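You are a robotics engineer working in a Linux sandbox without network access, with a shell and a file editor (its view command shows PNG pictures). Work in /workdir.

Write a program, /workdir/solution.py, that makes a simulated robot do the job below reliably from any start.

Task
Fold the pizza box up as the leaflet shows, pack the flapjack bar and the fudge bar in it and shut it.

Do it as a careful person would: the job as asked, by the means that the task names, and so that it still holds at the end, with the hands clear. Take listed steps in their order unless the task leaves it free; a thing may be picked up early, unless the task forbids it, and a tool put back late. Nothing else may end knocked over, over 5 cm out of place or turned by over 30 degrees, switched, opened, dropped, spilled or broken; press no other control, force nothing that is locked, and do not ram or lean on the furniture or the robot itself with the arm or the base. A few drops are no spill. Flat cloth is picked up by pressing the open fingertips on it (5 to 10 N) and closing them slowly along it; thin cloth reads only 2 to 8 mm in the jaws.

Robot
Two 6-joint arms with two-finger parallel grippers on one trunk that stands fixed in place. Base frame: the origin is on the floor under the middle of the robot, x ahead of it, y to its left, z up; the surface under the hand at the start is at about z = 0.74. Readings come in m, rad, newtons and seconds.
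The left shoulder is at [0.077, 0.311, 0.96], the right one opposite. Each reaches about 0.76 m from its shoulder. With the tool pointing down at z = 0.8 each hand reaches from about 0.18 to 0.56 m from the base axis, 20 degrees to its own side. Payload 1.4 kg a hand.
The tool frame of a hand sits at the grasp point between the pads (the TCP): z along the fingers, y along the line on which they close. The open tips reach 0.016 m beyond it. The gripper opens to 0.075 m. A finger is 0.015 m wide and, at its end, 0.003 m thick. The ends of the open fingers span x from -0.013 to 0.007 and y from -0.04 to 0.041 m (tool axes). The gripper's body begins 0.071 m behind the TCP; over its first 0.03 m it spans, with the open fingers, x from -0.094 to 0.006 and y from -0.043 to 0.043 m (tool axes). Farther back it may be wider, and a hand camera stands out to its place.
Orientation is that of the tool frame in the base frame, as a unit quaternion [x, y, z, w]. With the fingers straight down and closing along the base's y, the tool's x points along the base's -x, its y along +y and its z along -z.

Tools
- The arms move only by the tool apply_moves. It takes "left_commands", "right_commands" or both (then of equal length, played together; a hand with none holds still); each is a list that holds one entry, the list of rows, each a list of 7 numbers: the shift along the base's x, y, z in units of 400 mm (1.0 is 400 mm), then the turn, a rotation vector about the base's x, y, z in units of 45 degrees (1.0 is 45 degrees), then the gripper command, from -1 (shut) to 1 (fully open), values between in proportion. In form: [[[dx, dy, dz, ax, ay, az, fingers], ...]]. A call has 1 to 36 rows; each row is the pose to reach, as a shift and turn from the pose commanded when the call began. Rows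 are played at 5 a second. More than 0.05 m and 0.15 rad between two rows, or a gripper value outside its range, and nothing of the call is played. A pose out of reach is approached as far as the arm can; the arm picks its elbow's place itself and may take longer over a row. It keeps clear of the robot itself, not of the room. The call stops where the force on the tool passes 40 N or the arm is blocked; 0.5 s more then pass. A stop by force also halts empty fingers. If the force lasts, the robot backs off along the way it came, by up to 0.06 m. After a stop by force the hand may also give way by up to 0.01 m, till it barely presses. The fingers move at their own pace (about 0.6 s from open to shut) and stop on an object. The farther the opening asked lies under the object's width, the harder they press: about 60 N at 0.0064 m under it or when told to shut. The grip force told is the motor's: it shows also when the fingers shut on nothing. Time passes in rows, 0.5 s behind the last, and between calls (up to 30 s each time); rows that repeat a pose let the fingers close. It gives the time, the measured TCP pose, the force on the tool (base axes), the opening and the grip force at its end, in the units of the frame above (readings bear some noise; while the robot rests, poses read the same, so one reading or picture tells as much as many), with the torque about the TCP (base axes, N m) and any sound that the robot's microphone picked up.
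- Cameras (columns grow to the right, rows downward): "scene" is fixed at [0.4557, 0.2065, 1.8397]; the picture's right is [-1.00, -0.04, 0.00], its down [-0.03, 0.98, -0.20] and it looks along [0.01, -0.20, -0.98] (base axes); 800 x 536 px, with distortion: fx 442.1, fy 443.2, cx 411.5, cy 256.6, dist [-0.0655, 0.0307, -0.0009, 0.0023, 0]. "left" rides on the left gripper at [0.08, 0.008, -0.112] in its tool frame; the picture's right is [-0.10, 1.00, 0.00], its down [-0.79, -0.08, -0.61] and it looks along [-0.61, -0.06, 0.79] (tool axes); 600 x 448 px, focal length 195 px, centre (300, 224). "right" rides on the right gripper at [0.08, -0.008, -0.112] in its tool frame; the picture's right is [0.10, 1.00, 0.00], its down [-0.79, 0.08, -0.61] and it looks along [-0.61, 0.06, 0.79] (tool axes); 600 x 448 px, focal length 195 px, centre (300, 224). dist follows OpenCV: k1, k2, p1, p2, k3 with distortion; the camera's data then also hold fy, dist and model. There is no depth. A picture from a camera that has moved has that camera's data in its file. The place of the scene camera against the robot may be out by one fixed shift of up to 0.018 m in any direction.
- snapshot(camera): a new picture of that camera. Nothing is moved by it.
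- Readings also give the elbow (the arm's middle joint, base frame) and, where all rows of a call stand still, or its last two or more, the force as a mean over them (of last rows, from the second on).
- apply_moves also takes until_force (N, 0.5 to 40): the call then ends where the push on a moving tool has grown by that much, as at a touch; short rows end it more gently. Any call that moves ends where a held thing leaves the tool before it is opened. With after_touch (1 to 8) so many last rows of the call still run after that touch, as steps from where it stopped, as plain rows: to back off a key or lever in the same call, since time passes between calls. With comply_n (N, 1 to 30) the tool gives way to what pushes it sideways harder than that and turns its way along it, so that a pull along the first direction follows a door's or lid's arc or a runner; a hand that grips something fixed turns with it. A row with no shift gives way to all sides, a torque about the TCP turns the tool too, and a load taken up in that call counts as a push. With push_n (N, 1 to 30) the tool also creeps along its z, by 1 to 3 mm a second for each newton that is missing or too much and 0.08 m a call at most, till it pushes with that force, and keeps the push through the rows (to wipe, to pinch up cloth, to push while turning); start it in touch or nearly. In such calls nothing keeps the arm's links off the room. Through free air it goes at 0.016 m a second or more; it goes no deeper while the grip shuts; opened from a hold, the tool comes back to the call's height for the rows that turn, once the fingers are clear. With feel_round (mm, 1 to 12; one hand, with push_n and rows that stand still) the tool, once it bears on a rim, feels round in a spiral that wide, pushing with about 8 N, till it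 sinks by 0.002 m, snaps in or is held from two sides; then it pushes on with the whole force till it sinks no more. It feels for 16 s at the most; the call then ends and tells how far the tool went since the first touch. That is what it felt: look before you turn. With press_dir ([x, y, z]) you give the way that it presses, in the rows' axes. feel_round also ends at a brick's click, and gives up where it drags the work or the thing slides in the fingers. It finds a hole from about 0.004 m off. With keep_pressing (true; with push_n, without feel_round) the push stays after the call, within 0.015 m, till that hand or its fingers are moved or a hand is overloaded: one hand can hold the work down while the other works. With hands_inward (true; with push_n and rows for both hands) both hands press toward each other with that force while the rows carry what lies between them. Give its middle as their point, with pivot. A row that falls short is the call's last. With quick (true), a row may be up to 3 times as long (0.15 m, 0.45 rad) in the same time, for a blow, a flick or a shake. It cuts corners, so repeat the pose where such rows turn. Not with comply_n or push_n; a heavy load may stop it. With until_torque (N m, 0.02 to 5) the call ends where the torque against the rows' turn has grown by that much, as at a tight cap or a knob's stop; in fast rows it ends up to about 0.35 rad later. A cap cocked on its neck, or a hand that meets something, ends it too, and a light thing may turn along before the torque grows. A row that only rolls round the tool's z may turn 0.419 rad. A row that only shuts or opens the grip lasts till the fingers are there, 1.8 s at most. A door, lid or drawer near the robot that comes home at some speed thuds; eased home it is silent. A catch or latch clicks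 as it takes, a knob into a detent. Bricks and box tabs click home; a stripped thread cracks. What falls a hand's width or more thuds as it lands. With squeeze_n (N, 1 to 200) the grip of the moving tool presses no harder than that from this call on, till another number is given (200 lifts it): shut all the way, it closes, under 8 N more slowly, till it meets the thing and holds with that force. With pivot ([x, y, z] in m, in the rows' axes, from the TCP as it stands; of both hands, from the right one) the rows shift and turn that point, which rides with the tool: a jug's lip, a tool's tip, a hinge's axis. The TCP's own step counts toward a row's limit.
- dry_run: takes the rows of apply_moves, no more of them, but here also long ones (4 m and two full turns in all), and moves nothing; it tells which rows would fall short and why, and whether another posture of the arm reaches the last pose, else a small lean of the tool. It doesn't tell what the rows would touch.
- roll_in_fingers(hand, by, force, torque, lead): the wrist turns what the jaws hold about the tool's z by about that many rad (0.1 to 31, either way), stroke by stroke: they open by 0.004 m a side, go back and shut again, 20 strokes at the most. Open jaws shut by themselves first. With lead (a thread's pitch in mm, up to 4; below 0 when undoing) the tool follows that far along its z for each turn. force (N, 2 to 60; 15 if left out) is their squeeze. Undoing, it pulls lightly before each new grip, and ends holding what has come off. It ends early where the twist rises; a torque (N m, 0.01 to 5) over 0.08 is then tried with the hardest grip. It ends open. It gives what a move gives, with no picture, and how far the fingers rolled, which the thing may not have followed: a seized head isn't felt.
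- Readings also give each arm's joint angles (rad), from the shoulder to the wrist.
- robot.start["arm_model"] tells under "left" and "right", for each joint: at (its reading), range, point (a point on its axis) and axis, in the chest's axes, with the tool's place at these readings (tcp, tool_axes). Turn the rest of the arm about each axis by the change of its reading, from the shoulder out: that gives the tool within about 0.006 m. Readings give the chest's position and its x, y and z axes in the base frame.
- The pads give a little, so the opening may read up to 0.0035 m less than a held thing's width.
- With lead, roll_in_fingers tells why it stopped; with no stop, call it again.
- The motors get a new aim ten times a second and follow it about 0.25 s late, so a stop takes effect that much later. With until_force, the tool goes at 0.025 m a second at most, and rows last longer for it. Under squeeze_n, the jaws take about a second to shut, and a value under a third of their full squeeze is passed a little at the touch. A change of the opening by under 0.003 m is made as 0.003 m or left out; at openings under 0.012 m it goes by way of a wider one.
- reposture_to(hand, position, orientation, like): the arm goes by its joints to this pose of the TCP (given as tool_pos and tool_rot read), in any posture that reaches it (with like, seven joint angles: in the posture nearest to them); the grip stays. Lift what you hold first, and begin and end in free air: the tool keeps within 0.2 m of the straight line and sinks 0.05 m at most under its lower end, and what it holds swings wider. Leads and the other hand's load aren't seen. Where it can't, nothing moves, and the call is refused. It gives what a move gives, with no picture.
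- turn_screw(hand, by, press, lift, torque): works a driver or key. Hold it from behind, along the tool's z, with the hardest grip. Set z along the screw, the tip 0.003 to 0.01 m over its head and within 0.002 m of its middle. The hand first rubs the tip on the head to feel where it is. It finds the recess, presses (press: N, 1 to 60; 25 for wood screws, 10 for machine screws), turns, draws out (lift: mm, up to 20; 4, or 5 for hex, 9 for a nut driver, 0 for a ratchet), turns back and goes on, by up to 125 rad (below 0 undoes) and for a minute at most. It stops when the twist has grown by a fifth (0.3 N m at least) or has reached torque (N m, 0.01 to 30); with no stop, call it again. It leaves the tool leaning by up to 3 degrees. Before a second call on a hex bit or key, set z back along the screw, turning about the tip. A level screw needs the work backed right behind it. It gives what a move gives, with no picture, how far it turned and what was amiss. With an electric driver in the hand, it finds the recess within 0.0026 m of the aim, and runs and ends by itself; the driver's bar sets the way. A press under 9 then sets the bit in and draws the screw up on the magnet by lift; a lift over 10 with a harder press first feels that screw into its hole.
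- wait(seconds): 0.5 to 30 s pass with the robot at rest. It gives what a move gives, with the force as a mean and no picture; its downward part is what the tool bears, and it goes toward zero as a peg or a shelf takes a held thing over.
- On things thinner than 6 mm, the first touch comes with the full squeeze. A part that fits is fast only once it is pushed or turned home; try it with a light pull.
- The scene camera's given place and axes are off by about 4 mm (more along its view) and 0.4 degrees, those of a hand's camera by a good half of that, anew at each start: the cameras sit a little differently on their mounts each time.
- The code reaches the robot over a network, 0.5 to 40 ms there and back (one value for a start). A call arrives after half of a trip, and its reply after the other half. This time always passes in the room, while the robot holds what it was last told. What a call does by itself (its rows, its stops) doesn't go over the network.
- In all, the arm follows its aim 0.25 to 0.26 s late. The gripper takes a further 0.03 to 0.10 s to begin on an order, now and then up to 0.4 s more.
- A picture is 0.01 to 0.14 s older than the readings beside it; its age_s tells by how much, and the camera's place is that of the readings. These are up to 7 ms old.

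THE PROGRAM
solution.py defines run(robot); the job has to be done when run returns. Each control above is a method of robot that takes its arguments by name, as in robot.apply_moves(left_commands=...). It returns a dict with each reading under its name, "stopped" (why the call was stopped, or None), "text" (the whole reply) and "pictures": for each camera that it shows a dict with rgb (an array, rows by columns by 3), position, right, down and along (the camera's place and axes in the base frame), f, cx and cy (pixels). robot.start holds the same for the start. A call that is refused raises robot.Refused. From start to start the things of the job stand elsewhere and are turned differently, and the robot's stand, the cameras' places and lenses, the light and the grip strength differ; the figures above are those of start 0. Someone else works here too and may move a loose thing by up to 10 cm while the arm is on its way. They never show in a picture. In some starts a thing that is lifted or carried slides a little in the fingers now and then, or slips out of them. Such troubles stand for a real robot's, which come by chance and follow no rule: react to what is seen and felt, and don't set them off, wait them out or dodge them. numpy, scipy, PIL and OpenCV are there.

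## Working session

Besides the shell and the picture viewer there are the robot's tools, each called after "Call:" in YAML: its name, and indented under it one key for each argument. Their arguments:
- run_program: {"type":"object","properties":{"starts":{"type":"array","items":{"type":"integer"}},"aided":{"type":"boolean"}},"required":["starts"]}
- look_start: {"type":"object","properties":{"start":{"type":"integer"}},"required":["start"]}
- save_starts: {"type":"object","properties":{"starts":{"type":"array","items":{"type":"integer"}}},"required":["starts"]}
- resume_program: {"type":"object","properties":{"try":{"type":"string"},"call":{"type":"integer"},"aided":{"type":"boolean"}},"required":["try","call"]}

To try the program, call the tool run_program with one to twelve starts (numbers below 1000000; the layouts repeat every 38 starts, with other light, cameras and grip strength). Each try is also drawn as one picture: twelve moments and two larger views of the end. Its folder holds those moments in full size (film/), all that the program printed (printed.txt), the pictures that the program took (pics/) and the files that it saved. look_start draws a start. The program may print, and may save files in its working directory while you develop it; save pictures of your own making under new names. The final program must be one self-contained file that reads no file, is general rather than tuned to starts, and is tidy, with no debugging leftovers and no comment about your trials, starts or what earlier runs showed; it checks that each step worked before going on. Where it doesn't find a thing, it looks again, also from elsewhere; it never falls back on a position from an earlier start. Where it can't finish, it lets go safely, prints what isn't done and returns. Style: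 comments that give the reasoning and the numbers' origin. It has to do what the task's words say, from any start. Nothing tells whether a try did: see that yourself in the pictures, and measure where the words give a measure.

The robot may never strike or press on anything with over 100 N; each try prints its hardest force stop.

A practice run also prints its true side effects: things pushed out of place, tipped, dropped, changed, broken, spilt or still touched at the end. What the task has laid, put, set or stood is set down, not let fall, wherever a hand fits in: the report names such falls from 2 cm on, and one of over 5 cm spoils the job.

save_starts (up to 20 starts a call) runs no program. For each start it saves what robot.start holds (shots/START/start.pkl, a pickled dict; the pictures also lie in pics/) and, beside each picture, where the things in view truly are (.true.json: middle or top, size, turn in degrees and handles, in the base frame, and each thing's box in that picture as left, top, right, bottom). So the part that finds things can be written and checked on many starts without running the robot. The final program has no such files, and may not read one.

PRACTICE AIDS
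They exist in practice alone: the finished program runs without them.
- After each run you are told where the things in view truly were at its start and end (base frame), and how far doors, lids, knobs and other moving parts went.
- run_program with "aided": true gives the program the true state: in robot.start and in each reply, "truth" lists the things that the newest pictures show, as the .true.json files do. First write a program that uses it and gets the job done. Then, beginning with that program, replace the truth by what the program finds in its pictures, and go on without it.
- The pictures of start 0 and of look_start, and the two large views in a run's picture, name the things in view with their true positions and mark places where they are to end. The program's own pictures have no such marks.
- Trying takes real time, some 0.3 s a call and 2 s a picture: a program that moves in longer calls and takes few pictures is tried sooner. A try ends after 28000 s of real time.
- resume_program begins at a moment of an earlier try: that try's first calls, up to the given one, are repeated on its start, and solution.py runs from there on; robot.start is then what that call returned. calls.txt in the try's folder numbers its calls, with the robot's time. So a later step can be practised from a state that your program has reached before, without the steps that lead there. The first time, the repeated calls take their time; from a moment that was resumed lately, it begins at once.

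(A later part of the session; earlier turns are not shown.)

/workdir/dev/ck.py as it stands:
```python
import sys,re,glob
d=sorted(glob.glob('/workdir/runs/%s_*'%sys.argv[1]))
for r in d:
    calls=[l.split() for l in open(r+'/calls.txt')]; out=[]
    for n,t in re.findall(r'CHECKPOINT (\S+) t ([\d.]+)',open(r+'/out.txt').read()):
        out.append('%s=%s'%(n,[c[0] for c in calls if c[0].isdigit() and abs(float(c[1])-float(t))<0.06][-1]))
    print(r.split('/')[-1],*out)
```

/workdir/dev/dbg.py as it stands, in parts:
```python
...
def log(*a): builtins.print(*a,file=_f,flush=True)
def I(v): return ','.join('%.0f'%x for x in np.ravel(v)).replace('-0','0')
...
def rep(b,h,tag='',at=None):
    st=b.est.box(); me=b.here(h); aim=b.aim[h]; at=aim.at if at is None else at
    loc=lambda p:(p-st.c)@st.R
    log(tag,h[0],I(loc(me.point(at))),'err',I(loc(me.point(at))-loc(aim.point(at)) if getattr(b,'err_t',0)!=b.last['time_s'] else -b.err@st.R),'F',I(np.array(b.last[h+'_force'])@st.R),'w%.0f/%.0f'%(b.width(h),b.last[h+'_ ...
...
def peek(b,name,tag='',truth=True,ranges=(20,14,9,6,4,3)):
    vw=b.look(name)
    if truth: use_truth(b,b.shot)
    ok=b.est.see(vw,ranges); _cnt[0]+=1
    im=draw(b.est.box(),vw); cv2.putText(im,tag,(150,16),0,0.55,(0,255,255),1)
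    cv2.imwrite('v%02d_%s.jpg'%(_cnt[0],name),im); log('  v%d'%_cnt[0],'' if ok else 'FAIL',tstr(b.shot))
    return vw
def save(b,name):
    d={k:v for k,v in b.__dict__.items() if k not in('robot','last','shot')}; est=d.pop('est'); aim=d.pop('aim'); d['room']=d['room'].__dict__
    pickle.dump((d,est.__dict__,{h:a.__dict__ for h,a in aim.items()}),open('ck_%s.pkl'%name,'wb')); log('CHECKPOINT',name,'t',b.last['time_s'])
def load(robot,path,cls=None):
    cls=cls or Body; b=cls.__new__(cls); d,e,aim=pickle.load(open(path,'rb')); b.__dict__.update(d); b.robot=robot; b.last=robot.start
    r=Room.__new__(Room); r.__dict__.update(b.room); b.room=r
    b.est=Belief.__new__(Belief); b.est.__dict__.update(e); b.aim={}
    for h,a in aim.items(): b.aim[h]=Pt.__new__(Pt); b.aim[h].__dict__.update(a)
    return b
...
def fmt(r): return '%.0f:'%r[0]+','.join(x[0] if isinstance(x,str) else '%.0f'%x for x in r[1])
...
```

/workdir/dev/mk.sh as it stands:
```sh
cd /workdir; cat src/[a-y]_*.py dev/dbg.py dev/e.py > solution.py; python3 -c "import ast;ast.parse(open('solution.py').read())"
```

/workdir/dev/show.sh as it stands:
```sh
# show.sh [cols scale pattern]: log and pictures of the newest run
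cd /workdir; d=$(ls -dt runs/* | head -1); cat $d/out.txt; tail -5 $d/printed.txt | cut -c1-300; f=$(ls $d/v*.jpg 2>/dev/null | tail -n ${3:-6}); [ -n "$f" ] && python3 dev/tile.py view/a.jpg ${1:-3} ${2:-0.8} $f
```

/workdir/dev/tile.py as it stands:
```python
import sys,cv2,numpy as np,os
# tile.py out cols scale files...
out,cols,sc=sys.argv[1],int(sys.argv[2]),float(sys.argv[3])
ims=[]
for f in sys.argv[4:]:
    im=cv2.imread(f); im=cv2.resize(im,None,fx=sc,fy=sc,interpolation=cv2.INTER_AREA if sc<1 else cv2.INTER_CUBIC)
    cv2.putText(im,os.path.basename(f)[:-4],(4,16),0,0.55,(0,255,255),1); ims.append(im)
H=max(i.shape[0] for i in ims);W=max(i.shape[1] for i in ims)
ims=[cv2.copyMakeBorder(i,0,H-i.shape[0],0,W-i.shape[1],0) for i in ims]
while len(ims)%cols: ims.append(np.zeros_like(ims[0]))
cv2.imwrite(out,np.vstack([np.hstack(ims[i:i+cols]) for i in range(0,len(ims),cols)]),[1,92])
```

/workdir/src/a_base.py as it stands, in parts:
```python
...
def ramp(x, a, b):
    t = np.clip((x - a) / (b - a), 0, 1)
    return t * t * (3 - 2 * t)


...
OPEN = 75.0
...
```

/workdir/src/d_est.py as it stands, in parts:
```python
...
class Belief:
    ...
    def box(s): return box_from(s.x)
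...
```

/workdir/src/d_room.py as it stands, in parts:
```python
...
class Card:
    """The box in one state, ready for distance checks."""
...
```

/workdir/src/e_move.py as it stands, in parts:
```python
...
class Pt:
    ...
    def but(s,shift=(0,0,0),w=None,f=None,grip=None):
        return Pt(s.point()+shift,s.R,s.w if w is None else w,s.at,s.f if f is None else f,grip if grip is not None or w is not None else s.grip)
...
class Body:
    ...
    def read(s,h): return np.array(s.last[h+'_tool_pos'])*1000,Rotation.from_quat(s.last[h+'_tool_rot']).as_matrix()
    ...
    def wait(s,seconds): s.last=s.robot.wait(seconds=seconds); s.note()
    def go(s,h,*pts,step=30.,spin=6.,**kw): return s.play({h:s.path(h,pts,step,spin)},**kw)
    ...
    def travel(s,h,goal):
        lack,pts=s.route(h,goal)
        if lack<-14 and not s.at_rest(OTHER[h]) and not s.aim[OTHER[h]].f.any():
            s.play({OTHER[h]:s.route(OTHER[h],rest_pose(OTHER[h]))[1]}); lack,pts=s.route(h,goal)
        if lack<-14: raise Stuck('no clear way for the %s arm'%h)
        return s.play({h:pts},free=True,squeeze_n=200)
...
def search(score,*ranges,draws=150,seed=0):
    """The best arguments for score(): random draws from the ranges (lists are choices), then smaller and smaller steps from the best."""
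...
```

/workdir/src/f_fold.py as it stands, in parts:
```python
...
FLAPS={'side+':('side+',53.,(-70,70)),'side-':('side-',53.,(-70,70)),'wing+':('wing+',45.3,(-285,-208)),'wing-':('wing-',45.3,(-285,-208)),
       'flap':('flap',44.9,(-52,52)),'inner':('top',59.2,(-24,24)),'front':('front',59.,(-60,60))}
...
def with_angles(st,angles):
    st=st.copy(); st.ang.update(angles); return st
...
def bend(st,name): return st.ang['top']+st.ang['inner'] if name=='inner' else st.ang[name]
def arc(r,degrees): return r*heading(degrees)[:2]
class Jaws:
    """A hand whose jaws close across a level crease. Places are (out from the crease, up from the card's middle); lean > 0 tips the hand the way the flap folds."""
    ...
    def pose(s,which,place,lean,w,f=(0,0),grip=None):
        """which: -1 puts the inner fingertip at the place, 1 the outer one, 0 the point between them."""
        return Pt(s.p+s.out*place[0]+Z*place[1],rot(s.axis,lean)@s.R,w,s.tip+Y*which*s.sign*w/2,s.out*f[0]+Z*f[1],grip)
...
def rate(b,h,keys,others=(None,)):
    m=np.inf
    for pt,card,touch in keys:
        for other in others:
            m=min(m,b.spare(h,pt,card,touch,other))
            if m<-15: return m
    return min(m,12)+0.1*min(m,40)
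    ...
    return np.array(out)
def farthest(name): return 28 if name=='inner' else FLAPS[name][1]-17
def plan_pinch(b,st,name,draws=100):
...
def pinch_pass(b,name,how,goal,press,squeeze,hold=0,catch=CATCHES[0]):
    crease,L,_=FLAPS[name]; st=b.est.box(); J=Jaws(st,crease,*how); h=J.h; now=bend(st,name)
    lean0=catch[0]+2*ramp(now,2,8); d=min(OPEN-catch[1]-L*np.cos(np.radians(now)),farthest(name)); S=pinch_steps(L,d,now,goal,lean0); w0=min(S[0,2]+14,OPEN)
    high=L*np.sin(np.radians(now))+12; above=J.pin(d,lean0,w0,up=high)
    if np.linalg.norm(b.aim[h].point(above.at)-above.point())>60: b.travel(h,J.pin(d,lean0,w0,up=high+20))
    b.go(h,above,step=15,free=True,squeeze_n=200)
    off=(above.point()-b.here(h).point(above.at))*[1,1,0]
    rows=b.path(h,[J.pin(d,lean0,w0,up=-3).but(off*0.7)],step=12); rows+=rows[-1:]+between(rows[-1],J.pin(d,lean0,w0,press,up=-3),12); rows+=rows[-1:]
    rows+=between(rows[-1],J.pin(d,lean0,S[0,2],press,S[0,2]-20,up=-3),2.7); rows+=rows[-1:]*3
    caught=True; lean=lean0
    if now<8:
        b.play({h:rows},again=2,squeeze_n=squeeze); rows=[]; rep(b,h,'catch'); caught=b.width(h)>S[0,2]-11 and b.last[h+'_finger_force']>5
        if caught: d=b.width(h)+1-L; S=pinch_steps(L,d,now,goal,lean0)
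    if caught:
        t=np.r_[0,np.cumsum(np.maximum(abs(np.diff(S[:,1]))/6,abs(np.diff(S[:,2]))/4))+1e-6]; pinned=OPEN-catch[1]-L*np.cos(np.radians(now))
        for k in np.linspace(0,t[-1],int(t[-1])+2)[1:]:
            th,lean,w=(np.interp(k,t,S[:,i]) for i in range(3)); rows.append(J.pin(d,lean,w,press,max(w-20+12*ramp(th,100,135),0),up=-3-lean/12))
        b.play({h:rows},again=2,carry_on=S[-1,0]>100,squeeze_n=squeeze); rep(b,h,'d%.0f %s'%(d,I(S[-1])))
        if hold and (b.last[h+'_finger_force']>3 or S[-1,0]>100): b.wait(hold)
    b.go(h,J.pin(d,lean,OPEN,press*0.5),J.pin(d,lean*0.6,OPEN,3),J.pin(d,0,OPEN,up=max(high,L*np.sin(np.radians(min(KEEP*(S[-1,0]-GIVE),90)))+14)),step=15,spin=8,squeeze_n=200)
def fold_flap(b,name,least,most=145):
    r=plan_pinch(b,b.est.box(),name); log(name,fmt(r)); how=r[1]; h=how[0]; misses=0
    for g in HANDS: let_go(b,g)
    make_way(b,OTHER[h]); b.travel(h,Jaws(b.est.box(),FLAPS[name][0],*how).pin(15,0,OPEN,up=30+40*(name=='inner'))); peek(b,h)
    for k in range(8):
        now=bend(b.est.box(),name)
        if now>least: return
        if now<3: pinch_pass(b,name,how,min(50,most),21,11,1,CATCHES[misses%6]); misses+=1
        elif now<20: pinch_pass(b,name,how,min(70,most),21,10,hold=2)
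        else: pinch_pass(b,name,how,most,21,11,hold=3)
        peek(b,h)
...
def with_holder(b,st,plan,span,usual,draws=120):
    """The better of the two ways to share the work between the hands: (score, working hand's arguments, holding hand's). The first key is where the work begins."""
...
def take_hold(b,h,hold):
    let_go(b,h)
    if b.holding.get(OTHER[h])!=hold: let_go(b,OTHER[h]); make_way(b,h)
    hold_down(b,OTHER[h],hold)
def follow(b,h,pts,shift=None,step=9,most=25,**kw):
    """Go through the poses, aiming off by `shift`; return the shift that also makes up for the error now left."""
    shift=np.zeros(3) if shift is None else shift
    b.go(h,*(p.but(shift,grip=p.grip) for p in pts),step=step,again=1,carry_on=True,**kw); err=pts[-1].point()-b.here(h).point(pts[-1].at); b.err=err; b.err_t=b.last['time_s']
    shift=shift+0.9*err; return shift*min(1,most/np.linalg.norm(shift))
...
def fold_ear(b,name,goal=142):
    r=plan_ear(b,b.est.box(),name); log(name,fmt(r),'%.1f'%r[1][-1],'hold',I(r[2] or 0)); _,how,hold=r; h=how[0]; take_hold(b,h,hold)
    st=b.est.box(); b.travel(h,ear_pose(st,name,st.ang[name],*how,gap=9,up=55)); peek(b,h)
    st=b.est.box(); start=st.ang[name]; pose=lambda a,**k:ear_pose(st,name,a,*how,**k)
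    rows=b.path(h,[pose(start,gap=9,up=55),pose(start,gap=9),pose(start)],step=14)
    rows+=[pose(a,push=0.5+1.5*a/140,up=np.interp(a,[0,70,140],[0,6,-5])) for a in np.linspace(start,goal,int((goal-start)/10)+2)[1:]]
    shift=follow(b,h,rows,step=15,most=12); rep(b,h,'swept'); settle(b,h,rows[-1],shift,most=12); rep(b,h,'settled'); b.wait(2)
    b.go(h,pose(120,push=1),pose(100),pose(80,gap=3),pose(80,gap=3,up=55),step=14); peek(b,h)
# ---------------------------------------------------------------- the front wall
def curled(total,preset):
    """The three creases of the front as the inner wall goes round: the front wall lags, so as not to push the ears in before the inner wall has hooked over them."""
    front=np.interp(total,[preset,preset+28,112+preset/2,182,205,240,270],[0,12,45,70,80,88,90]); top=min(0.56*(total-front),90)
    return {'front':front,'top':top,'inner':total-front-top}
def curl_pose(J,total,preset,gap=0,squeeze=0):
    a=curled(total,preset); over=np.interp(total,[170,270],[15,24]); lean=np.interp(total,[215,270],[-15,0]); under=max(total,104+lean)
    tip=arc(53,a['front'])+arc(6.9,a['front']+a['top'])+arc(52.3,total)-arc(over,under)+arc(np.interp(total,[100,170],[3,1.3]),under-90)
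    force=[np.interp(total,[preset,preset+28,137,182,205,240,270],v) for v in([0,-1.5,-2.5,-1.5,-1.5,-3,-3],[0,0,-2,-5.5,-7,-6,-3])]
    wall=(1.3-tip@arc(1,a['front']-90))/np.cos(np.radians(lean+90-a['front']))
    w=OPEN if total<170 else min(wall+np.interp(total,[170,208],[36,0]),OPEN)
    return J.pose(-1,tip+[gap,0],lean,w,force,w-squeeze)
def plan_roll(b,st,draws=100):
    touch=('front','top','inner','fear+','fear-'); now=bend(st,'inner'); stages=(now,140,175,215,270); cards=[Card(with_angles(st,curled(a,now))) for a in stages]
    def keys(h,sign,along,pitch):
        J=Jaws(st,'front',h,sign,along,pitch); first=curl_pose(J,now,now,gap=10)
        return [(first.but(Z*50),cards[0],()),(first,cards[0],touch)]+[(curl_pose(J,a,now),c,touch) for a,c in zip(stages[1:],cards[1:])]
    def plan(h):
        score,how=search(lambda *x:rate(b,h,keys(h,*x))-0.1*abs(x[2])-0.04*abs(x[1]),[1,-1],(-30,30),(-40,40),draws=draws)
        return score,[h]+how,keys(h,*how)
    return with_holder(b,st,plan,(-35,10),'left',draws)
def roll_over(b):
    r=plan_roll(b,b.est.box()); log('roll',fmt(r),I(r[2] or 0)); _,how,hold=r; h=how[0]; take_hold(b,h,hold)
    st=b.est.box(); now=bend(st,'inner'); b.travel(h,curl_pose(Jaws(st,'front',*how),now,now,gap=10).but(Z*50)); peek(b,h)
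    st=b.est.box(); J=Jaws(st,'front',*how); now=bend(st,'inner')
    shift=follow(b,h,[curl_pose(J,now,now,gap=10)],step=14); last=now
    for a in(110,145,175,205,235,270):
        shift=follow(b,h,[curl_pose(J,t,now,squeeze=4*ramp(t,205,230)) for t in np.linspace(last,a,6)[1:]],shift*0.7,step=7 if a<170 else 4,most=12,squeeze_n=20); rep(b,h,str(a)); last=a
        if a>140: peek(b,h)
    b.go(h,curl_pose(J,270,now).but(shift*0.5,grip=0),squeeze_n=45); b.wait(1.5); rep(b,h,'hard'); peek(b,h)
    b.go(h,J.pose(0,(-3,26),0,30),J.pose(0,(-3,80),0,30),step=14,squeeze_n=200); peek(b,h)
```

View /workdir/view/a.jpg

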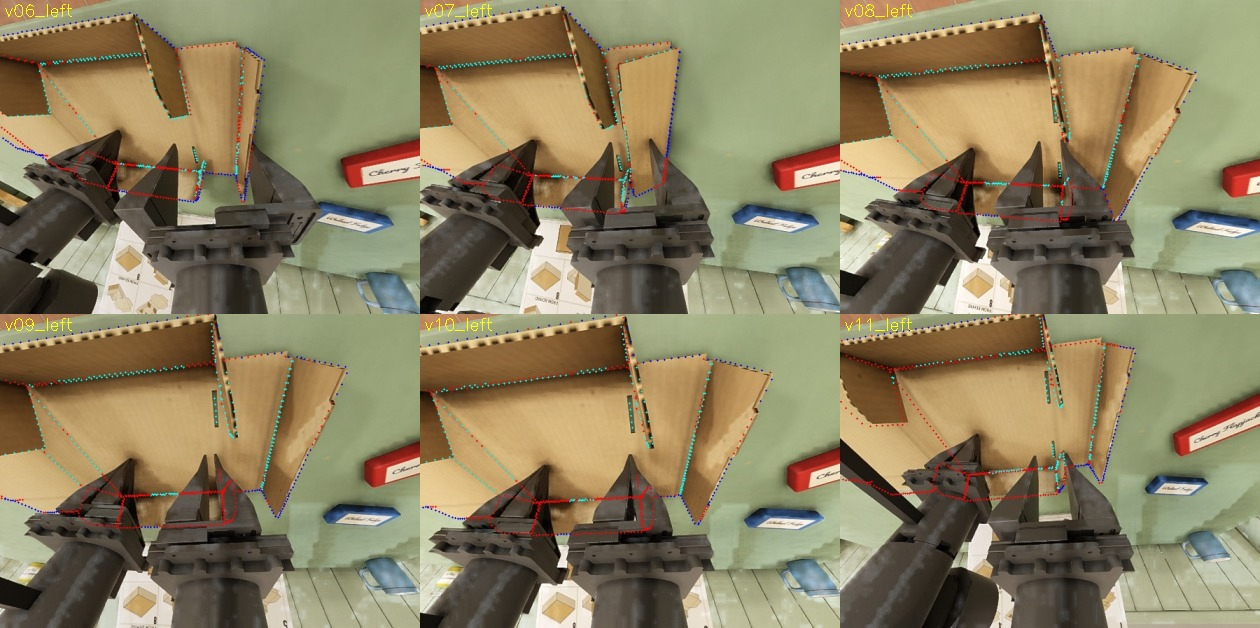

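```bash
cd /workdir; python3 - <<'E'
s=open('src/f_fold.py').read()
i=s.index('# ---------------------------------------------------------------- the front wall')
s=s[:i]+'''# ---------------------------------------------------------------- the front wall
def curled(total):
    """The three creases of the front as the inner wall goes round."""
    front=np.interp(total,[35,90,132,172,202,240,270],[0,8,40,70,80,88,90]); top=min(0.52*(total-front),90)
    return {'front':front,'top':top,'inner':total-front-top}
def curl_pose(J,total,scoop,gap=0,squeeze=0):
    a=curled(total); under=max(total,104+scoop); over=np.interp(total,[170,270],[18,24])
    tip=arc(53,a['front'])+arc(6.9,a['front']+a['top'])+arc(52.3,total)-arc(over,under)+arc(np.interp(total,[100,170],[3.5,1.3]),under-90)
    if tip[1]<0.5: tip+=arc((0.5-tip[1])/np.sin(np.radians(under)),under)
    force=[np.interp(total,[30,85,132,172,202,240,270],v) for v in([0,-3,-2.6,-1.4,-1.5,-2.5,-2.5],[0,0,-2,-4.5,-6,-5,-3])]
    lean=np.interp(total,[85,140,215,270],[scoop,-15,-15,0])
    wall=(1.3-tip@arc(1,a['front']-90))/np.cos(np.radians(lean+90-a['front']))
    w=np.interp(total,[100,145],[0,62]) if total<165 else min(wall+np.interp(total,[165,200],[24,0]),62)
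    return J.pose(-1,tip+[gap,0],lean,w,force,w-squeeze)
def plan_roll(b,st,draws=100):
    touch=('front','top','inner','fear+','fear-'); now=bend(st,'inner'); stages=(now,110,165,215,270); cards=[Card(with_angles(st,curled(a))) for a in stages]
    def keys(h,sign,along,pitch,scoop):
        J=Jaws(st,'front',h,sign,along,pitch); first=curl_pose(J,now,scoop,gap=18)
        return [(first.but(Z*50),cards[0],()),(first,cards[0],touch)]+[(curl_pose(J,a,scoop),c,touch) for a,c in zip(stages[1:],cards[1:])]
    def plan(h):
        score,how=search(lambda *x:rate(b,h,keys(h,*x))-0.1*abs(x[2])-0.04*abs(x[1])-0.1*(x[3]+40),[1,-1],(-30,30),(-40,40),(-40,-22),draws=draws)
        return score,[h]+how,keys(h,*how)
    return with_holder(b,st,plan,(-35,10),'left',draws)
def roll_over(b):
    r=plan_roll(b,b.est.box()); log('roll',fmt(r),I(r[2] or 0)); _,(*how,scoop),hold=r; h=how[0]; take_hold(b,h,hold)
    st=b.est.box(); b.travel(h,curl_pose(Jaws(st,'front',*how),bend(st,'inner'),scoop,gap=18).but(Z*50,f=(0,0,0))); peek(b,h)
    st=b.est.box(); J=Jaws(st,'front',*how); last=bend(st,'inner')
    shift=follow(b,h,[curl_pose(J,last,scoop,gap=18).but(f=(0,0,0))],step=14)
    for a in(85,115,145,175,205,235,270):
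        shift=follow(b,h,[curl_pose(J,t,scoop,squeeze=4*ramp(t,205,230)) for t in np.linspace(last,a,6)[1:]],shift*0.7,step=8 if a<100 else 3,most=12,squeeze_n=20); rep(b,h,str(a)); last=a
        if a>140: peek(b,h)
    b.go(h,curl_pose(J,270,scoop).but(shift*0.5,grip=0),squeeze_n=45); b.wait(1.5); rep(b,h,'hard'); peek(b,h)
    b.go(h,J.pose(0,(-3,26),0,30),J.pose(0,(-3,80),0,30),step=14,squeeze_n=200); peek(b,h)
'''
open('src/f_fold.py','w').write(s)
E
cat > dev/e.py <<'E'
def run(robot):
    b=load(robot,'/workdir/runs/030_start26/ck_inner.pkl'); fold_flap(b,'inner',25,78); save(b,'inner'); roll_over(b); save(b,'roll')
E
sh dev/mk.sh
```

```text
(no output)
```

Call:
resume_program:
  try: "030_start26"
  call: 134
  aided: true

```text
start 26: the program ran to its end; ended at 339 s after 29 calls; force stops 0; side effects: stall box is still touched; stall box inner is still touched; picture: runs/034_start26/film.png
truly, at the start (base frame, m): pizza box middle [0.404, -0.175, 0.741], turned 175.0 degrees; flapjack bar middle [0.431, 0.183, 0.748], turned 121.0 degrees; pizza box inside top [0.404, -0.176, 0.743], turned 175.0 degrees; fudge bar middle [0.575, 0.191, 0.748], turned 79.0 degrees; pizza box right side middle [0.292, -0.164, 0.741], turned to -0.0 degrees (shut 90.0, open 0.0); pizza box right front ear middle [0.303, -0.047, 0.741], turned to -0.0 degrees (shut 90.0, open 0.0); pizza box right back ear middle [0.281, -0.281, 0.741], turned to 0.0 degrees (shut 90.0, open 0.0); pizza box front wall middle [0.416, -0.057, 0.741], turned to -0.0 degrees (shut 90.0, open 0.0); pizza box wall top middle [0.419, -0.027, 0.741], turned to -0.0 degrees (shut 90.0, open 0.0); pizza box back wall middle [0.393, -0.292, 0.741], turned to -0.0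 degrees (shut 90.0, open 0.0); pizza box inner wall middle [0.421, 0.002, 0.741], turned to -0.0 degrees (shut 90.0, open 0.0); pizza box left side middle [0.517, -0.185, 0.741], turned to 0.0 degrees (shut 90.0, open 0.0); pizza box left front ear middle [0.528, -0.068, 0.741], turned to -0.0 degrees (shut 90.0, open 0.0); pizza box right lid wing middle [0.28, -0.399, 0.741], turned to 0.0 degrees (shut 90.0, open 0.0); pizza box left back ear middle [0.506, -0.302, 0.741], turned to 0.0 degrees (shut 90.0, open 0.0); pizza box lid middle [0.382, -0.405, 0.741], turned to 0.0 degrees (shut 90.0, open 0.0)
truly, at the end (base frame, m): pizza box middle [0.397, -0.15, 0.741], turned 180.0 degrees; flapjack bar middle [0.431, 0.183, 0.748], turned 121.0 degrees; pizza box inside top [0.397, -0.151, 0.743], turned 180.0 degrees; fudge bar middle [0.575, 0.191, 0.748], turned 79.0 degrees; pizza box inner wall middle [0.397, -0.075, 0.819], turned to 25.6 degrees (shut 90.0, open 0.0); pizza box wall top middle [0.397, -0.055, 0.798], turned to 25.3 degrees (shut 90.0, open 0.0); pizza box front wall middle [0.397, -0.056, 0.768], turned to 85.5 degrees (shut 90.0, open 0.0); pizza box right front ear middle [0.333, -0.06, 0.774], turned to 88.3 degrees (shut 90.0, open 0.0); pizza box left back ear middle [0.461, -0.244, 0.774], turned to 79.3 degrees (shut 90.0, open 0.0); pizza box back wall middle [0.396, -0.268, 0.741], turned to 0.0 degrees (shut 90.0, open 0.0); pizza box left side middle [0.49, -0.15, 0.767], turned to 75.8 degrees (shut 90.0, open 0.0); pizza box left front ear middle [0.462, -0.061, 0.774], turned to 88.2 degrees (shut 90.0, open 0.0); pizza box right back ear middle [0.331, -0.244, 0.774], turned to 78.1 degrees (shut 90.0, open 0.0); pizza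 box right side middle [0.304, -0.149, 0.767], turned to 76.0 degrees (shut 90.0, open 0.0); pizza box lid middle [0.395, -0.381, 0.741], turned to -0.0 degrees (shut 90.0, open 0.0); pizza box left lid wing middle [0.498, -0.385, 0.742], turned to 0.0 degrees (shut 90.0, open 0.0)
truly, parts that move: pizza box right side turns from 90 (shut) to 0 (open) degrees: -0 at the start, -0 to 76.3 on the way, 76 at the end; pizza box right front ear turns from 90 (shut) to 0 (open) degrees: -0 at the start, -0 to 131.7 on the way, 88.3 at the end; pizza box right back ear turns from 90 (shut) to 0 (open) degrees: 0 at the start, 0 to 78.1 on the way, 78.1 at the end; pizza box front wall turns from 90 (shut) to 0 (open) degrees: -0 at the start, -0.1 to 97.3 on the way, 85.5 at the end; pizza box wall top turns from 90 (shut) to 0 (open) degrees: -0 at the start, -0 to 41.8 on the way, 25.3 at the end; pizza box back wall turns from 90 (shut) to 0 (open) degrees: -0 at the start, -0 to -0 on the way, 0 at the end; pizza box inner wall turns from 90 (shut) to 0 (open) degrees: -0 at the start, -0 to 43.3 on the way, 25.6 at the end; pizza box left side turns from 90 (shut) to 0 (open) degrees: 0 at the start, 0 to 76.3 on the way, 75.8 at the end
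```

```bash
cd /workdir; sh dev/show.sh 3 0.7 6
```

```text
inner 5:r,1,12,-9
  v1  top=7 inner=5 side+=67 side-=68 fear+=80 fear-=73 bear+=78 bear-=79 B397,-150,90
d10 66,46,62 r 137,8,-7 err 2,-4,-2 F -3,3,26 w54/9 | top=29 inner=41
  v2  top=11 inner=18
CHECKPOINT inner t 303.4
roll 13:l,1,8,-4,-40 -29,-8,10,0,-22
hold r -33,-5,-1 err -4,3,-3 F -1,1,20 w0/41 | 
  v3  
85 l 158,13,42 err 3,5,-5 F 4,1,-3 w0/41 | front=12 top=26 inner=34
115 l 134,14,63 err 4,5,-1 F 6,4,2 w20/0 | front=33 top=31 inner=40
145 l 96,14,75 err -2,5,5 F 2,-1,2 w62/0 | front=63 top=33 fear-=77
  v4  
175 l 67,13,65 err -5,5,4 F 4,4,5 w59/1 | front=86 top=38 inner=42 side+=69 side-=70 fear+=112 fear-=110
  v5  
205 l 54,13,59 err -11,4,14 F 5,3,11 w35/4 | front=97 side+=76 side-=76 fear+=131 fear-=129
  v6  
235 l 58,14,59 err -11,5,27 F 6,4,13 w29/15 | 
  v7  
270 l 67,12,60 err -17,4,34 F -1,-1,14 w12/4 | top=41 inner=37 fear-=131
  v8  
hard l 65,12,61 err -21,4,40 F 0,-1,11 w0/41 | inner=36 fear+=128 fear-=128
  v9  
  v10  front=86 top=25 inner=26 fear+=88 fear-=88
CHECKPOINT roll t 339.1
```

View /workdir/view/a.jpg

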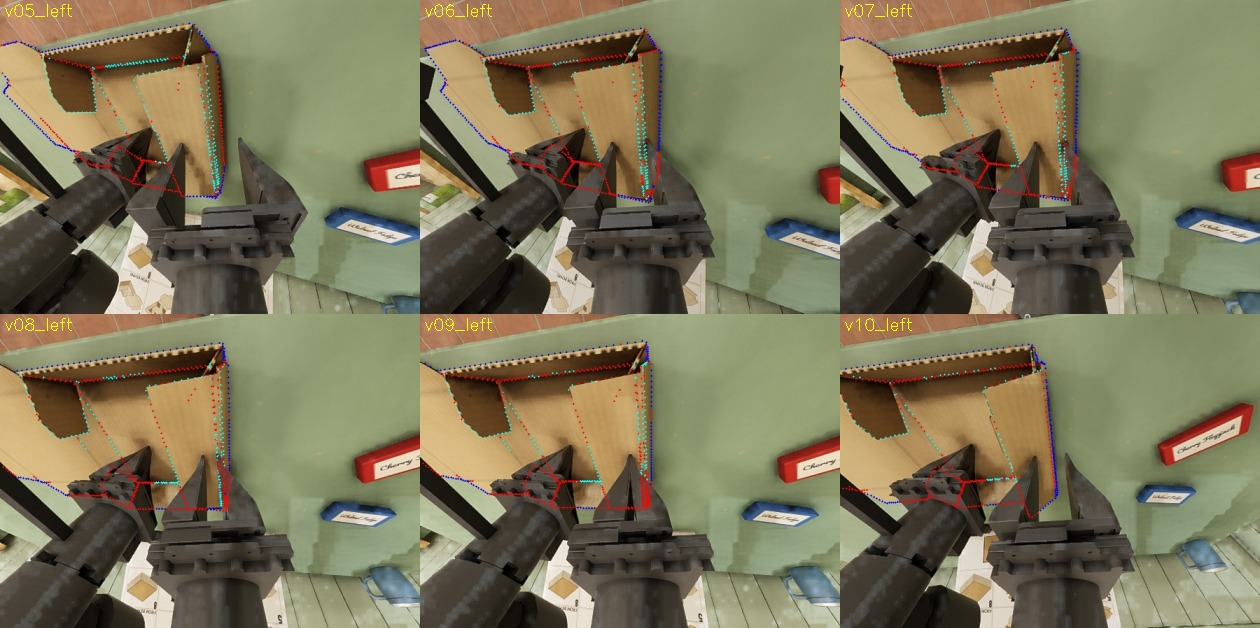

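```bash
cd /workdir; grep -v '^  v[0-9]* *$' runs/030_start26/out.txt | head -48; python3 dev/ck.py 034
```

```text
  v1  B404,-175,85
side- 13:r,-1,1,-0
catch r 2,-69,-3 err 1,2,-3 F 2,-3,17 w66/15 | 
d14 50,38,62 r 2,-64,-9 err 1,9,-5 F -1,4,21 w44/0 | side-=6
catch r 3,-70,-3 err 2,1,-3 F 2,-5,17 w63/9 | 
d11 61,46,59 r 2,-68,-12 err 1,7,-7 F 0,10,25 w38/0 | side-=7
  v7  B409,-174,85
catch r 2,-68,-3 err 1,3,-3 F 1,-4,18 w68/12 | 
d16 66,46,61 r 1,-71,-9 err 0,0,-5 F -2,2,18 w47/0 | side-=24 B404,-173,85
d20 145,46,14 r 5,-83,7 err 4,-16,11 F -3,2,21 w46/8 | side-=77 B399,-172,86
  v9  side-=43 B393,-171,86
d29 145,46,20 r 3,-59,-6 err 2,-2,-2 F -1,-2,14 w11/6 | side-=139 fear-=-4 bear-=-4
  v10  side-=78 fear-=-0 bear-=-0
shift 390,-170,87 -> 385,-130,90 4:s,r,-1,2,-25,1 side- 1
grasp r 2,-94,38 err 0,0,1 F 0,2,1 w3/9 | 
there r 46,-86,38 err -1,1,2 F -1,-1,3 w3/9 | B386,-134,90
side+ 8:r,1,8,-31
catch r 3,74,-4 err -5,2,-4 F -2,7,24 w68/15 | 
d16 50,37,64 r 3,65,-6 err -5,-6,-3 F 2,-4,15 w45/0 | side+=8
   !! row 11 (right hand): the force on the tool passed its limit at 4 []
catch r 5,73,-5 err -3,2,-5 F -4,8,29 w65/12 | 
d13 64,46,59 r 5,74,-6 err -3,0,-1 F 3,-4,16 w45/0 | side+=21
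d18 83,46,56 r -1,80,-5 err -9,12,-1 F 0,0,16 w46/0 | side+=30
d22 145,46,15 r 0,86,11 err -8,22,15 F 4,1,16 w45/10 | side+=77 side-=75 B396,-139,90
  v17  side+=42
d28 145,46,19 r -1,68,-4 err -9,9,0 F 2,0,13 w11/2 | side+=136 fear+=-2 bear+=-2
  v18  side+=76 side-=78
CHECKPOINT sides t 159.5
fear- 13:l,23,-4,70,24,0 0.2 hold -140,37,0,0,0
hold r -144,41,-1 err -4,4,-4 F 1,-2,16 w0/40 | 
swept l 58,-67,30 err 1,-5,3 F 3,4,0 w0/36 | side-=69 fear-=141
settled l 58,-63,25 err 1,-1,-2 F -2,-3,0 w0/36 | fear-=138
  v20  fear-=78
fear+ 12:l,3,-5,93,24,0 0.2 hold -140,37,0,0,0
swept l 51,68,30 err -7,6,2 F 5,4,1 w0/36 | side+=69 fear+=150
settled l 59,61,29 err 1,-2,2 F 3,3,0 w0/37 | fear+=141
  v22  fear+=80
bear- 13:r,7,25,-88,28,0 0.2 hold 67,-13,14,0,-33
hold l 69,-9,-2 err 2,4,-4 F 1,0,19 w0/37 | 
swept r -55,-69,35 err 2,0,1 F -3,2,2 w0/37 | bear-=143
settled r -55,-69,35 err 2,0,1 F -3,2,2 w0/37 | 
  v24  bear-=80
bear+ 13:r,6,29,-100,29,0 0.2 hold 67,-13,14,0,-33
swept r -57,74,30 err 0,5,-4 F 0,1,2 w0/36 | side+=67 bear+=147
settled r -57,67,33 err 1,-2,-1 F -1,2,1 w0/37 | bear+=140
  v26  bear+=79
CHECKPOINT ears t 241.5
inner 11:r,1,6,-14
034_start26 inner=141 roll=163
```

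```bash
cd /workdir; python3 - <<'E'
s=open('src/f_fold.py').read()
s=s.replace("def farthest(name): return 28 if name=='inner' else FLAPS[name][1]-17","def farthest(name): return 28 if name=='inner' else FLAPS[name][1]-5")
s=s.replace("def fold_flap(b,name,least,most=145):","def fold_flap(b,name,least,most=155):")
s=s.replace("""        t=np.r_[0,np.cumsum(np.maximum(abs(np.diff(S[:,1]))/6,abs(np.diff(S[:,2]))/4))+1e-6]; pinned=OPEN-catch[1]-L*np.cos(np.radians(now))
""","""        t=np.r_[0,np.cumsum(np.maximum(abs(np.diff(S[:,1]))/np.where(S[1:,1]<8,3.5,6),abs(np.diff(S[:,2]))/4))+1e-6]
""")
s=s.replace("front=np.interp(total,[35,90,132,172,202,240,270],[0,8,40,70,80,88,90])","front=np.interp(total,[35,90,132,172,202,240,270],[0,6,34,62,76,87,90])")
s=s.replace("for v in([0,-3,-2.6,-1.4,-1.5,-2.5,-2.5],[0,0,-2,-4.5,-6,-5,-3])]","for v in([0,-3,-2.8,-1.2,-1,-2.5,-2.5],[0,0.7,-3,-5.5,-6,-5,-3])]")
s=s.replace("over=np.interp(total,[170,270],[18,24])","over=np.interp(total,[170,270],[16,24])")
open('src/f_fold.py','w').write(s)
E
cat > dev/e.py <<'E'
def run(robot):
    b=load(robot,'/workdir/runs/030_start26/ck_sides.pkl')
    for n in('side+','side-'): fold_flap(b,n,86)
    save(b,'sides')
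    for n in('fear-','fear+','bear-','bear+'): fold_ear(b,n)
    save(b,'ears'); fold_flap(b,'inner',25,78); save(b,'inner'); roll_over(b); save(b,'roll')
E
sh dev/mk.sh
```

```text
(no output)
```

Call:
resume_program:
  try: "030_start26"
  call: 73
  aided: true

```text
start 26: the program ran to its end; ended at 573 s after 178 calls; force stops 1, the hardest at 40 N; side effects: stall box is still touched; stall box left front ear is still touched; picture: runs/035_start26/film.png
truly, at the start (base frame, m): pizza box middle [0.404, -0.175, 0.741], turned 175.0 degrees; flapjack bar middle [0.431, 0.183, 0.748], turned 121.0 degrees; pizza box inside top [0.404, -0.176, 0.743], turned 175.0 degrees; fudge bar middle [0.575, 0.191, 0.748], turned 79.0 degrees; pizza box right side middle [0.292, -0.164, 0.741], turned to -0.0 degrees (shut 90.0, open 0.0); pizza box right front ear middle [0.303, -0.047, 0.741], turned to -0.0 degrees (shut 90.0, open 0.0); pizza box right back ear middle [0.281, -0.281, 0.741], turned to 0.0 degrees (shut 90.0, open 0.0); pizza box front wall middle [0.416, -0.057, 0.741], turned to -0.0 degrees (shut 90.0, open 0.0); pizza box wall top middle [0.419, -0.027, 0.741], turned to -0.0 degrees (shut 90.0, open 0.0); pizza box back wall middle [0.393, -0.292, 0.741], turned to -0.0 degrees (shut 90.0, open 0.0); pizza box inner wall middle [0.421, 0.002, 0.741], turned to -0.0 degrees (shut 90.0, open 0.0); pizza box left side middle [0.517, -0.185, 0.741], turned to 0.0 degrees (shut 90.0, open 0.0); pizza box left front ear middle [0.528, -0.068, 0.741], turned to -0.0 degrees (shut 90.0, open 0.0); pizza box right lid wing middle [0.28, -0.399, 0.741], turned to 0.0 degrees (shut 90.0, open 0.0); pizza box left back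 ear middle [0.506, -0.302, 0.741], turned to 0.0 degrees (shut 90.0, open 0.0); pizza box lid middle [0.382, -0.405, 0.741], turned to 0.0 degrees (shut 90.0, open 0.0)
truly, at the end (base frame, m): pizza box middle [0.341, -0.115, 0.741], turned -168.0 degrees; flapjack bar middle [0.431, 0.183, 0.748], turned 121.0 degrees; pizza box inside top [0.341, -0.117, 0.743], turned -168.0 degrees; fudge bar middle [0.575, 0.191, 0.748], turned 79.0 degrees; pizza box left front ear middle [0.387, -0.009, 0.775], turned to 77.6 degrees (shut 90.0, open 0.0); pizza box front wall middle [0.317, 0.001, 0.742], turned to 0.0 degrees (shut 90.0, open 0.0); pizza box right side middle [0.252, -0.133, 0.768], turned to 80.2 degrees (shut 90.0, open 0.0); pizza box right back ear middle [0.298, -0.22, 0.772], turned to 78.3 degrees (shut 90.0, open 0.0); pizza box wall top middle [0.311, 0.03, 0.742], turned to 0.7 degrees (shut 90.0, open 0.0); pizza box right front ear middle [0.259, -0.032, 0.772], turned to 70.8 degrees (shut 90.0, open 0.0); pizza box back wall middle [0.365, -0.231, 0.741], turned to 0.0 degrees (shut 90.0, open 0.0); pizza box inner wall middle [0.305, 0.059, 0.742], turned to 0.5 degrees (shut 90.0, open 0.0); pizza box left back ear middle [0.425, -0.192, 0.775], turned to 81.4 degrees (shut 90.0, open 0.0); pizza box left side middle [0.433, -0.096, 0.767], turned to 73.3 degrees (shut 90.0, open 0.0); pizza box lid middle [0.387, -0.341, 0.741], turned to -0.0 degrees (shut 90.0, open 0.0); pizza box right lid wing middle [0.287, -0.365, 0.742], turned to 0.0 degrees (shut 90.0, open 0.0)
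truly, parts that move: pizza box right side turns from 90 (shut) to 0 (open) degrees: -0 at the start, -0 to 146.4 on the way, 80.2 at the end; pizza box right front ear turns from 90 (shut) to 0 (open) degrees: -0 at the start, -27.9 to 124.7 on the way, 70.8 at the end; pizza box right back ear turns from 90 (shut) to 0 (open) degrees: 0 at the start, -22 to 141.3 on the way, 78.3 at the end; pizza box front wall turns from 90 (shut) to 0 (open) degrees: -0 at the start, -0.1 to 0.2 on the way, 0 at the end; pizza box wall top turns from 90 (shut) to 0 (open) degrees: -0 at the start, -0 to 0.7 on the way, 0.7 at the end; pizza box back wall turns from 90 (shut) to 0 (open) degrees: -0 at the start, -0 to 0.1 on the way, 0 at the end; pizza box inner wall turns from 90 (shut) to 0 (open) degrees: -0 at the start, -0 to 0.5 on the way, 0.5 at the end; pizza box left side turns from 90 (shut) to 0 (open) degrees: 0 at the start, 0 to 142.1 on the way, 73.3 at the end
```

```bash
cd /workdir; sh dev/show.sh 3 0.7 6 | grep -v '^  v[0-9]* *$'
```

```text
side+ -5:r,-1,-65,23
  v1  side+=76 side-=78 B395,-141,90
d48 155,46,24 r -74,63,-4 err -10,24,0 F 2,5,12 w15/3 | side+=138 fear+=-7 bear+=-5
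  v2  side+=81 fear+=-0 bear+=-1
d48 155,46,24 r -73,63,-4 err -8,24,0 F 3,5,11 w16/3 | side+=138 fear+=-7 bear+=-6
  v3  side+=82 fear+=-0 bear+=-0
d48 155,46,24 r -72,62,-4 err -7,24,0 F 2,5,12 w16/4 | side+=139 fear+=-8 bear+=-6 bear-=2 B395,-136,90
  v4  side+=82 fear+=-0 bear+=-0 B400,-134,90
d48 155,46,24 r -73,62,-4 err -8,23,1 F -1,3,15 w17/4 | side+=138 fear+=-6 bear+=-6
  v5  side+=82 fear+=-0 bear+=-1
   !! row 32 (right hand): the held thing left the tool; the commanded ['the right forearm leant on something, up to 22 N']
d48 155,46,24 r -75,59,-6 err -10,20,-1 F 1,2,13 w14/0 | side+=136 side-=76 fear+=-3 bear+=-3 B401,-127,94
  v6  side+=82 B410,-122,94
d48 155,46,24 r -68,45,-2 err -3,7,2 F 0,16,24 w22/10 | side+=146 fear+=-24 bear+=-20
  v7  side+=86 fear+=-10 bear+=-6
side- 13:r,-1,0,-2
d48 155,46,24 r 10,-56,-9 err 10,-17,-5 F -1,-1,15 w15/2 | side-=138 fear-=-8 bear-=-8
  v9  side-=81 fear-=-0 bear-=-0 B403,-121,95
d48 155,46,24 r 6,-55,-8 err 6,-16,-4 F -1,-1,14 w16/5 | side-=139 fear-=-8 bear-=-8
  v10  side-=82 fear-=0 bear-=0 B398,-120,96
d48 155,46,24 r 7,-53,-8 err 7,-14,-4 F -1,-1,13 w15/5 | side-=140 fear-=-7 bear-=-7
  v11  side-=83 fear-=0 bear-=0 B392,-120,97
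   !! row 33 (right hand): the held thing left the tool; the commanded []
d48 155,46,24 r 10,-47,-9 err 10,-8,-5 F -4,-7,9 w15/1 | side-=137 fear-=-5 bear-=-5 B385,-118,97
  v12  side-=83 fear-=-1 bear-=-1 B368,-118,99
   !! row 33 (right hand): the held thing left the tool; the commanded []
   !! row 1 (right hand): the held thing left the tool; the commanded  []
d48 155,46,24 r 9,-42,-4 err 9,-3,0 F 0,-5,6 w17/4 | side-=139 fear-=-4 bear-=-4 B361,-119,99
  v13  side-=84 fear-=0 bear-=0 B355,-118,100
d48 155,46,24 r 6,-43,-1 err 6,-5,4 F -1,-3,9 w17/5 | side-=141 fear-=-8 bear-=-8
  v14  side-=84 fear-=0 bear-=0 B350,-118,101
d48 155,46,24 r 6,-43,-2 err 6,-5,3 F -3,-2,12 w18/5 | side-=141 fear-=-9 bear-=-9
  v15  side-=84 fear-=0 bear-=0
d48 155,46,24 r 5,-43,-3 err 5,-5,1 F -2,-3,13 w19/5 | side-=141 fear-=-10 bear-=-10
  v16  side-=84 fear-=0 bear-=0 B343,-116,102
CHECKPOINT sides t 401.7
fear- 13:l,29,-7,43,26,1 0.5 hold -84,29,0,0,0
hold r -87,34,0 err -3,5,-3 F 1,-1,11 w0/41 | 
swept l 56,-65,29 err -1,-6,4 F 5,3,1 w0/37 | side-=75 fear-=145
settled l 58,-58,23 err 0,1,-2 F -3,-2,-2 w0/37 | fear-=137
  v18  fear-=78
fear+ 3:l,3,-1,72,30,0 0.4 hold -84,29,0,0,0
   !!  ['left OOR: row 21 (row 21: the arm would meet the other arm; short by 0.01 m and 0.087 rad)']
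swept l 69,52,38 err 11,-5,9 F 3,1,1 w0/37 | side+=90 fear+=124
   !!  ['left OOR: row 1 (row 1: the arm would meet the other arm; short by 0.006 m and 0.017 rad)']
settled l 69,52,38 err 11,-5,9 F 4,1,2 w0/36 | 
  v20  side+=87 fear+=71
bear- 13:r,8,25,-77,29,0 0.1 hold 71,14,12,1,0
hold l 77,18,0 err 6,4,-2 F 0,0,20 w0/36 | 
swept r -55,-70,40 err 2,-5,8 F -2,1,2 w0/37 | bear-=146
settled r -57,-67,33 err 0,-2,1 F 0,0,1 w0/36 | bear-=143
  v22  bear-=82
bear+ 13:r,4,14,-89,24,0 0.2 hold 71,14,12,1,0
swept r -57,58,24 err 1,2,2 F -1,-1,1 w0/37 | side+=80 bear+=141
settled r -57,56,22 err 1,-1,0 F -1,3,1 w0/36 | bear+=140
  v24  bear+=79
CHECKPOINT ears t 483.0
inner -2:r,1,11,-9
   !!  ["right OOR: row 6 (row 6: the arm would meet the robot's body; short by 0.005 m and 0.017 rad)"]
catch r 140,12,0 err 4,2,0 F -4,2,13 w75/0 | 
   !!  ["right OOR: row 7 (row 7: the arm would meet the robot's body; short by 0.009 m and 0.017 rad)"]
catch r 140,17,-1 err 4,6,-1 F -4,3,12 w74/0 | 
   !!  ["right OOR: row 7 (row 7: the arm would meet the robot's body; short by 0.017 m and 0.035 rad)"]
catch r 145,14,2 err 9,4,3 F -3,1,10 w75/0 | 
   !!  ["right OOR: row 7 (row 7: the arm would meet the robot's body; short by 0.008 m and 0.017 rad)"]
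catch r 139,12,-3 err 4,1,-3 F -1,2,16 w75/0 | 
   !!  ["right OOR: row 6 (row 6: the arm would meet the robot's body; short by 0.005 m and 0.017 rad)"]
catch r 146,11,-1 err 8,0,-1 F -2,-1,12 w75/0 | 
   !!  ["right OOR: row 6 (row 6: the arm would meet the robot's body; short by 0.004 m and 0.0 rad)"]
catch r 144,13,3 err 8,3,4 F -5,3,11 w75/0 | 
   !!  ["right OOR: row 7 (row 7: the arm would meet the robot's body; short by 0.014 m and 0.035 rad)"]
catch r 139,14,-2 err 4,4,-2 F -1,1,14 w75/0 | 
   !!  ["right OOR: row 6 (row 6: the arm would meet the robot's body; short by 0.004 m and 0.0 rad)"]
catch r 139,12,-2 err 3,2,-1 F -5,4,13 w75/0 | 
CHECKPOINT inner t 536.0
roll 12:l,1,-19,-0,-34 -35,8,5,-3,-21
hold r -29,23,0 err 6,15,-2 F 0,0,8 w0/38 | 
85 l 145,-19,57 err -10,0,10 F -1,-2,-2 w0/41 | 
115 l 131,-18,57 err 1,1,-5 F 3,3,0 w21/0 | 
145 l 107,-17,59 err 6,2,-8 F 2,1,1 w62/0 | 
175 l 87,-17,46 err 11,1,-13 F 3,2,1 w59/0 | 
  v36 FAIL 
205 l 73,-19,34 err 6,-1,-10 F 1,0,1 w34/0 | 
  v37 FAIL 
235 l 70,-14,27 err 0,4,-4 F 5,3,0 w21/0 | fear-=82
  v38 FAIL 
   !!  ['left OOR: row 6 (row 6: the arm would meet the other arm; short by 0.003 m and 0.052 rad)', 'the left forearm leant on something, up to 6 N']
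270 l 81,-21,29 err -3,-2,3 F 6,2,0 w6/0 | fear-=88
   !!  ['left OOR: row 1 (row 1: the arm would meet the other arm; short by 0.013 m and 0.052 rad)', 'the left forearm leant on something, up to 5 N']
   !!  ['the right forearm leant on something, up to 5 N']
hard l 82,-21,29 err -2,-1,1 F 4,2,0 w2/54 | side-=73 fear-=90
   !!  ['left OOR: row 1 (row 1: the arm would meet the other arm; short by 0.005 m and 0.07 rad)', 'the right forearm leant on something, up to 5 N']
  v41  fear-=78
CHECKPOINT roll t 572.5
```

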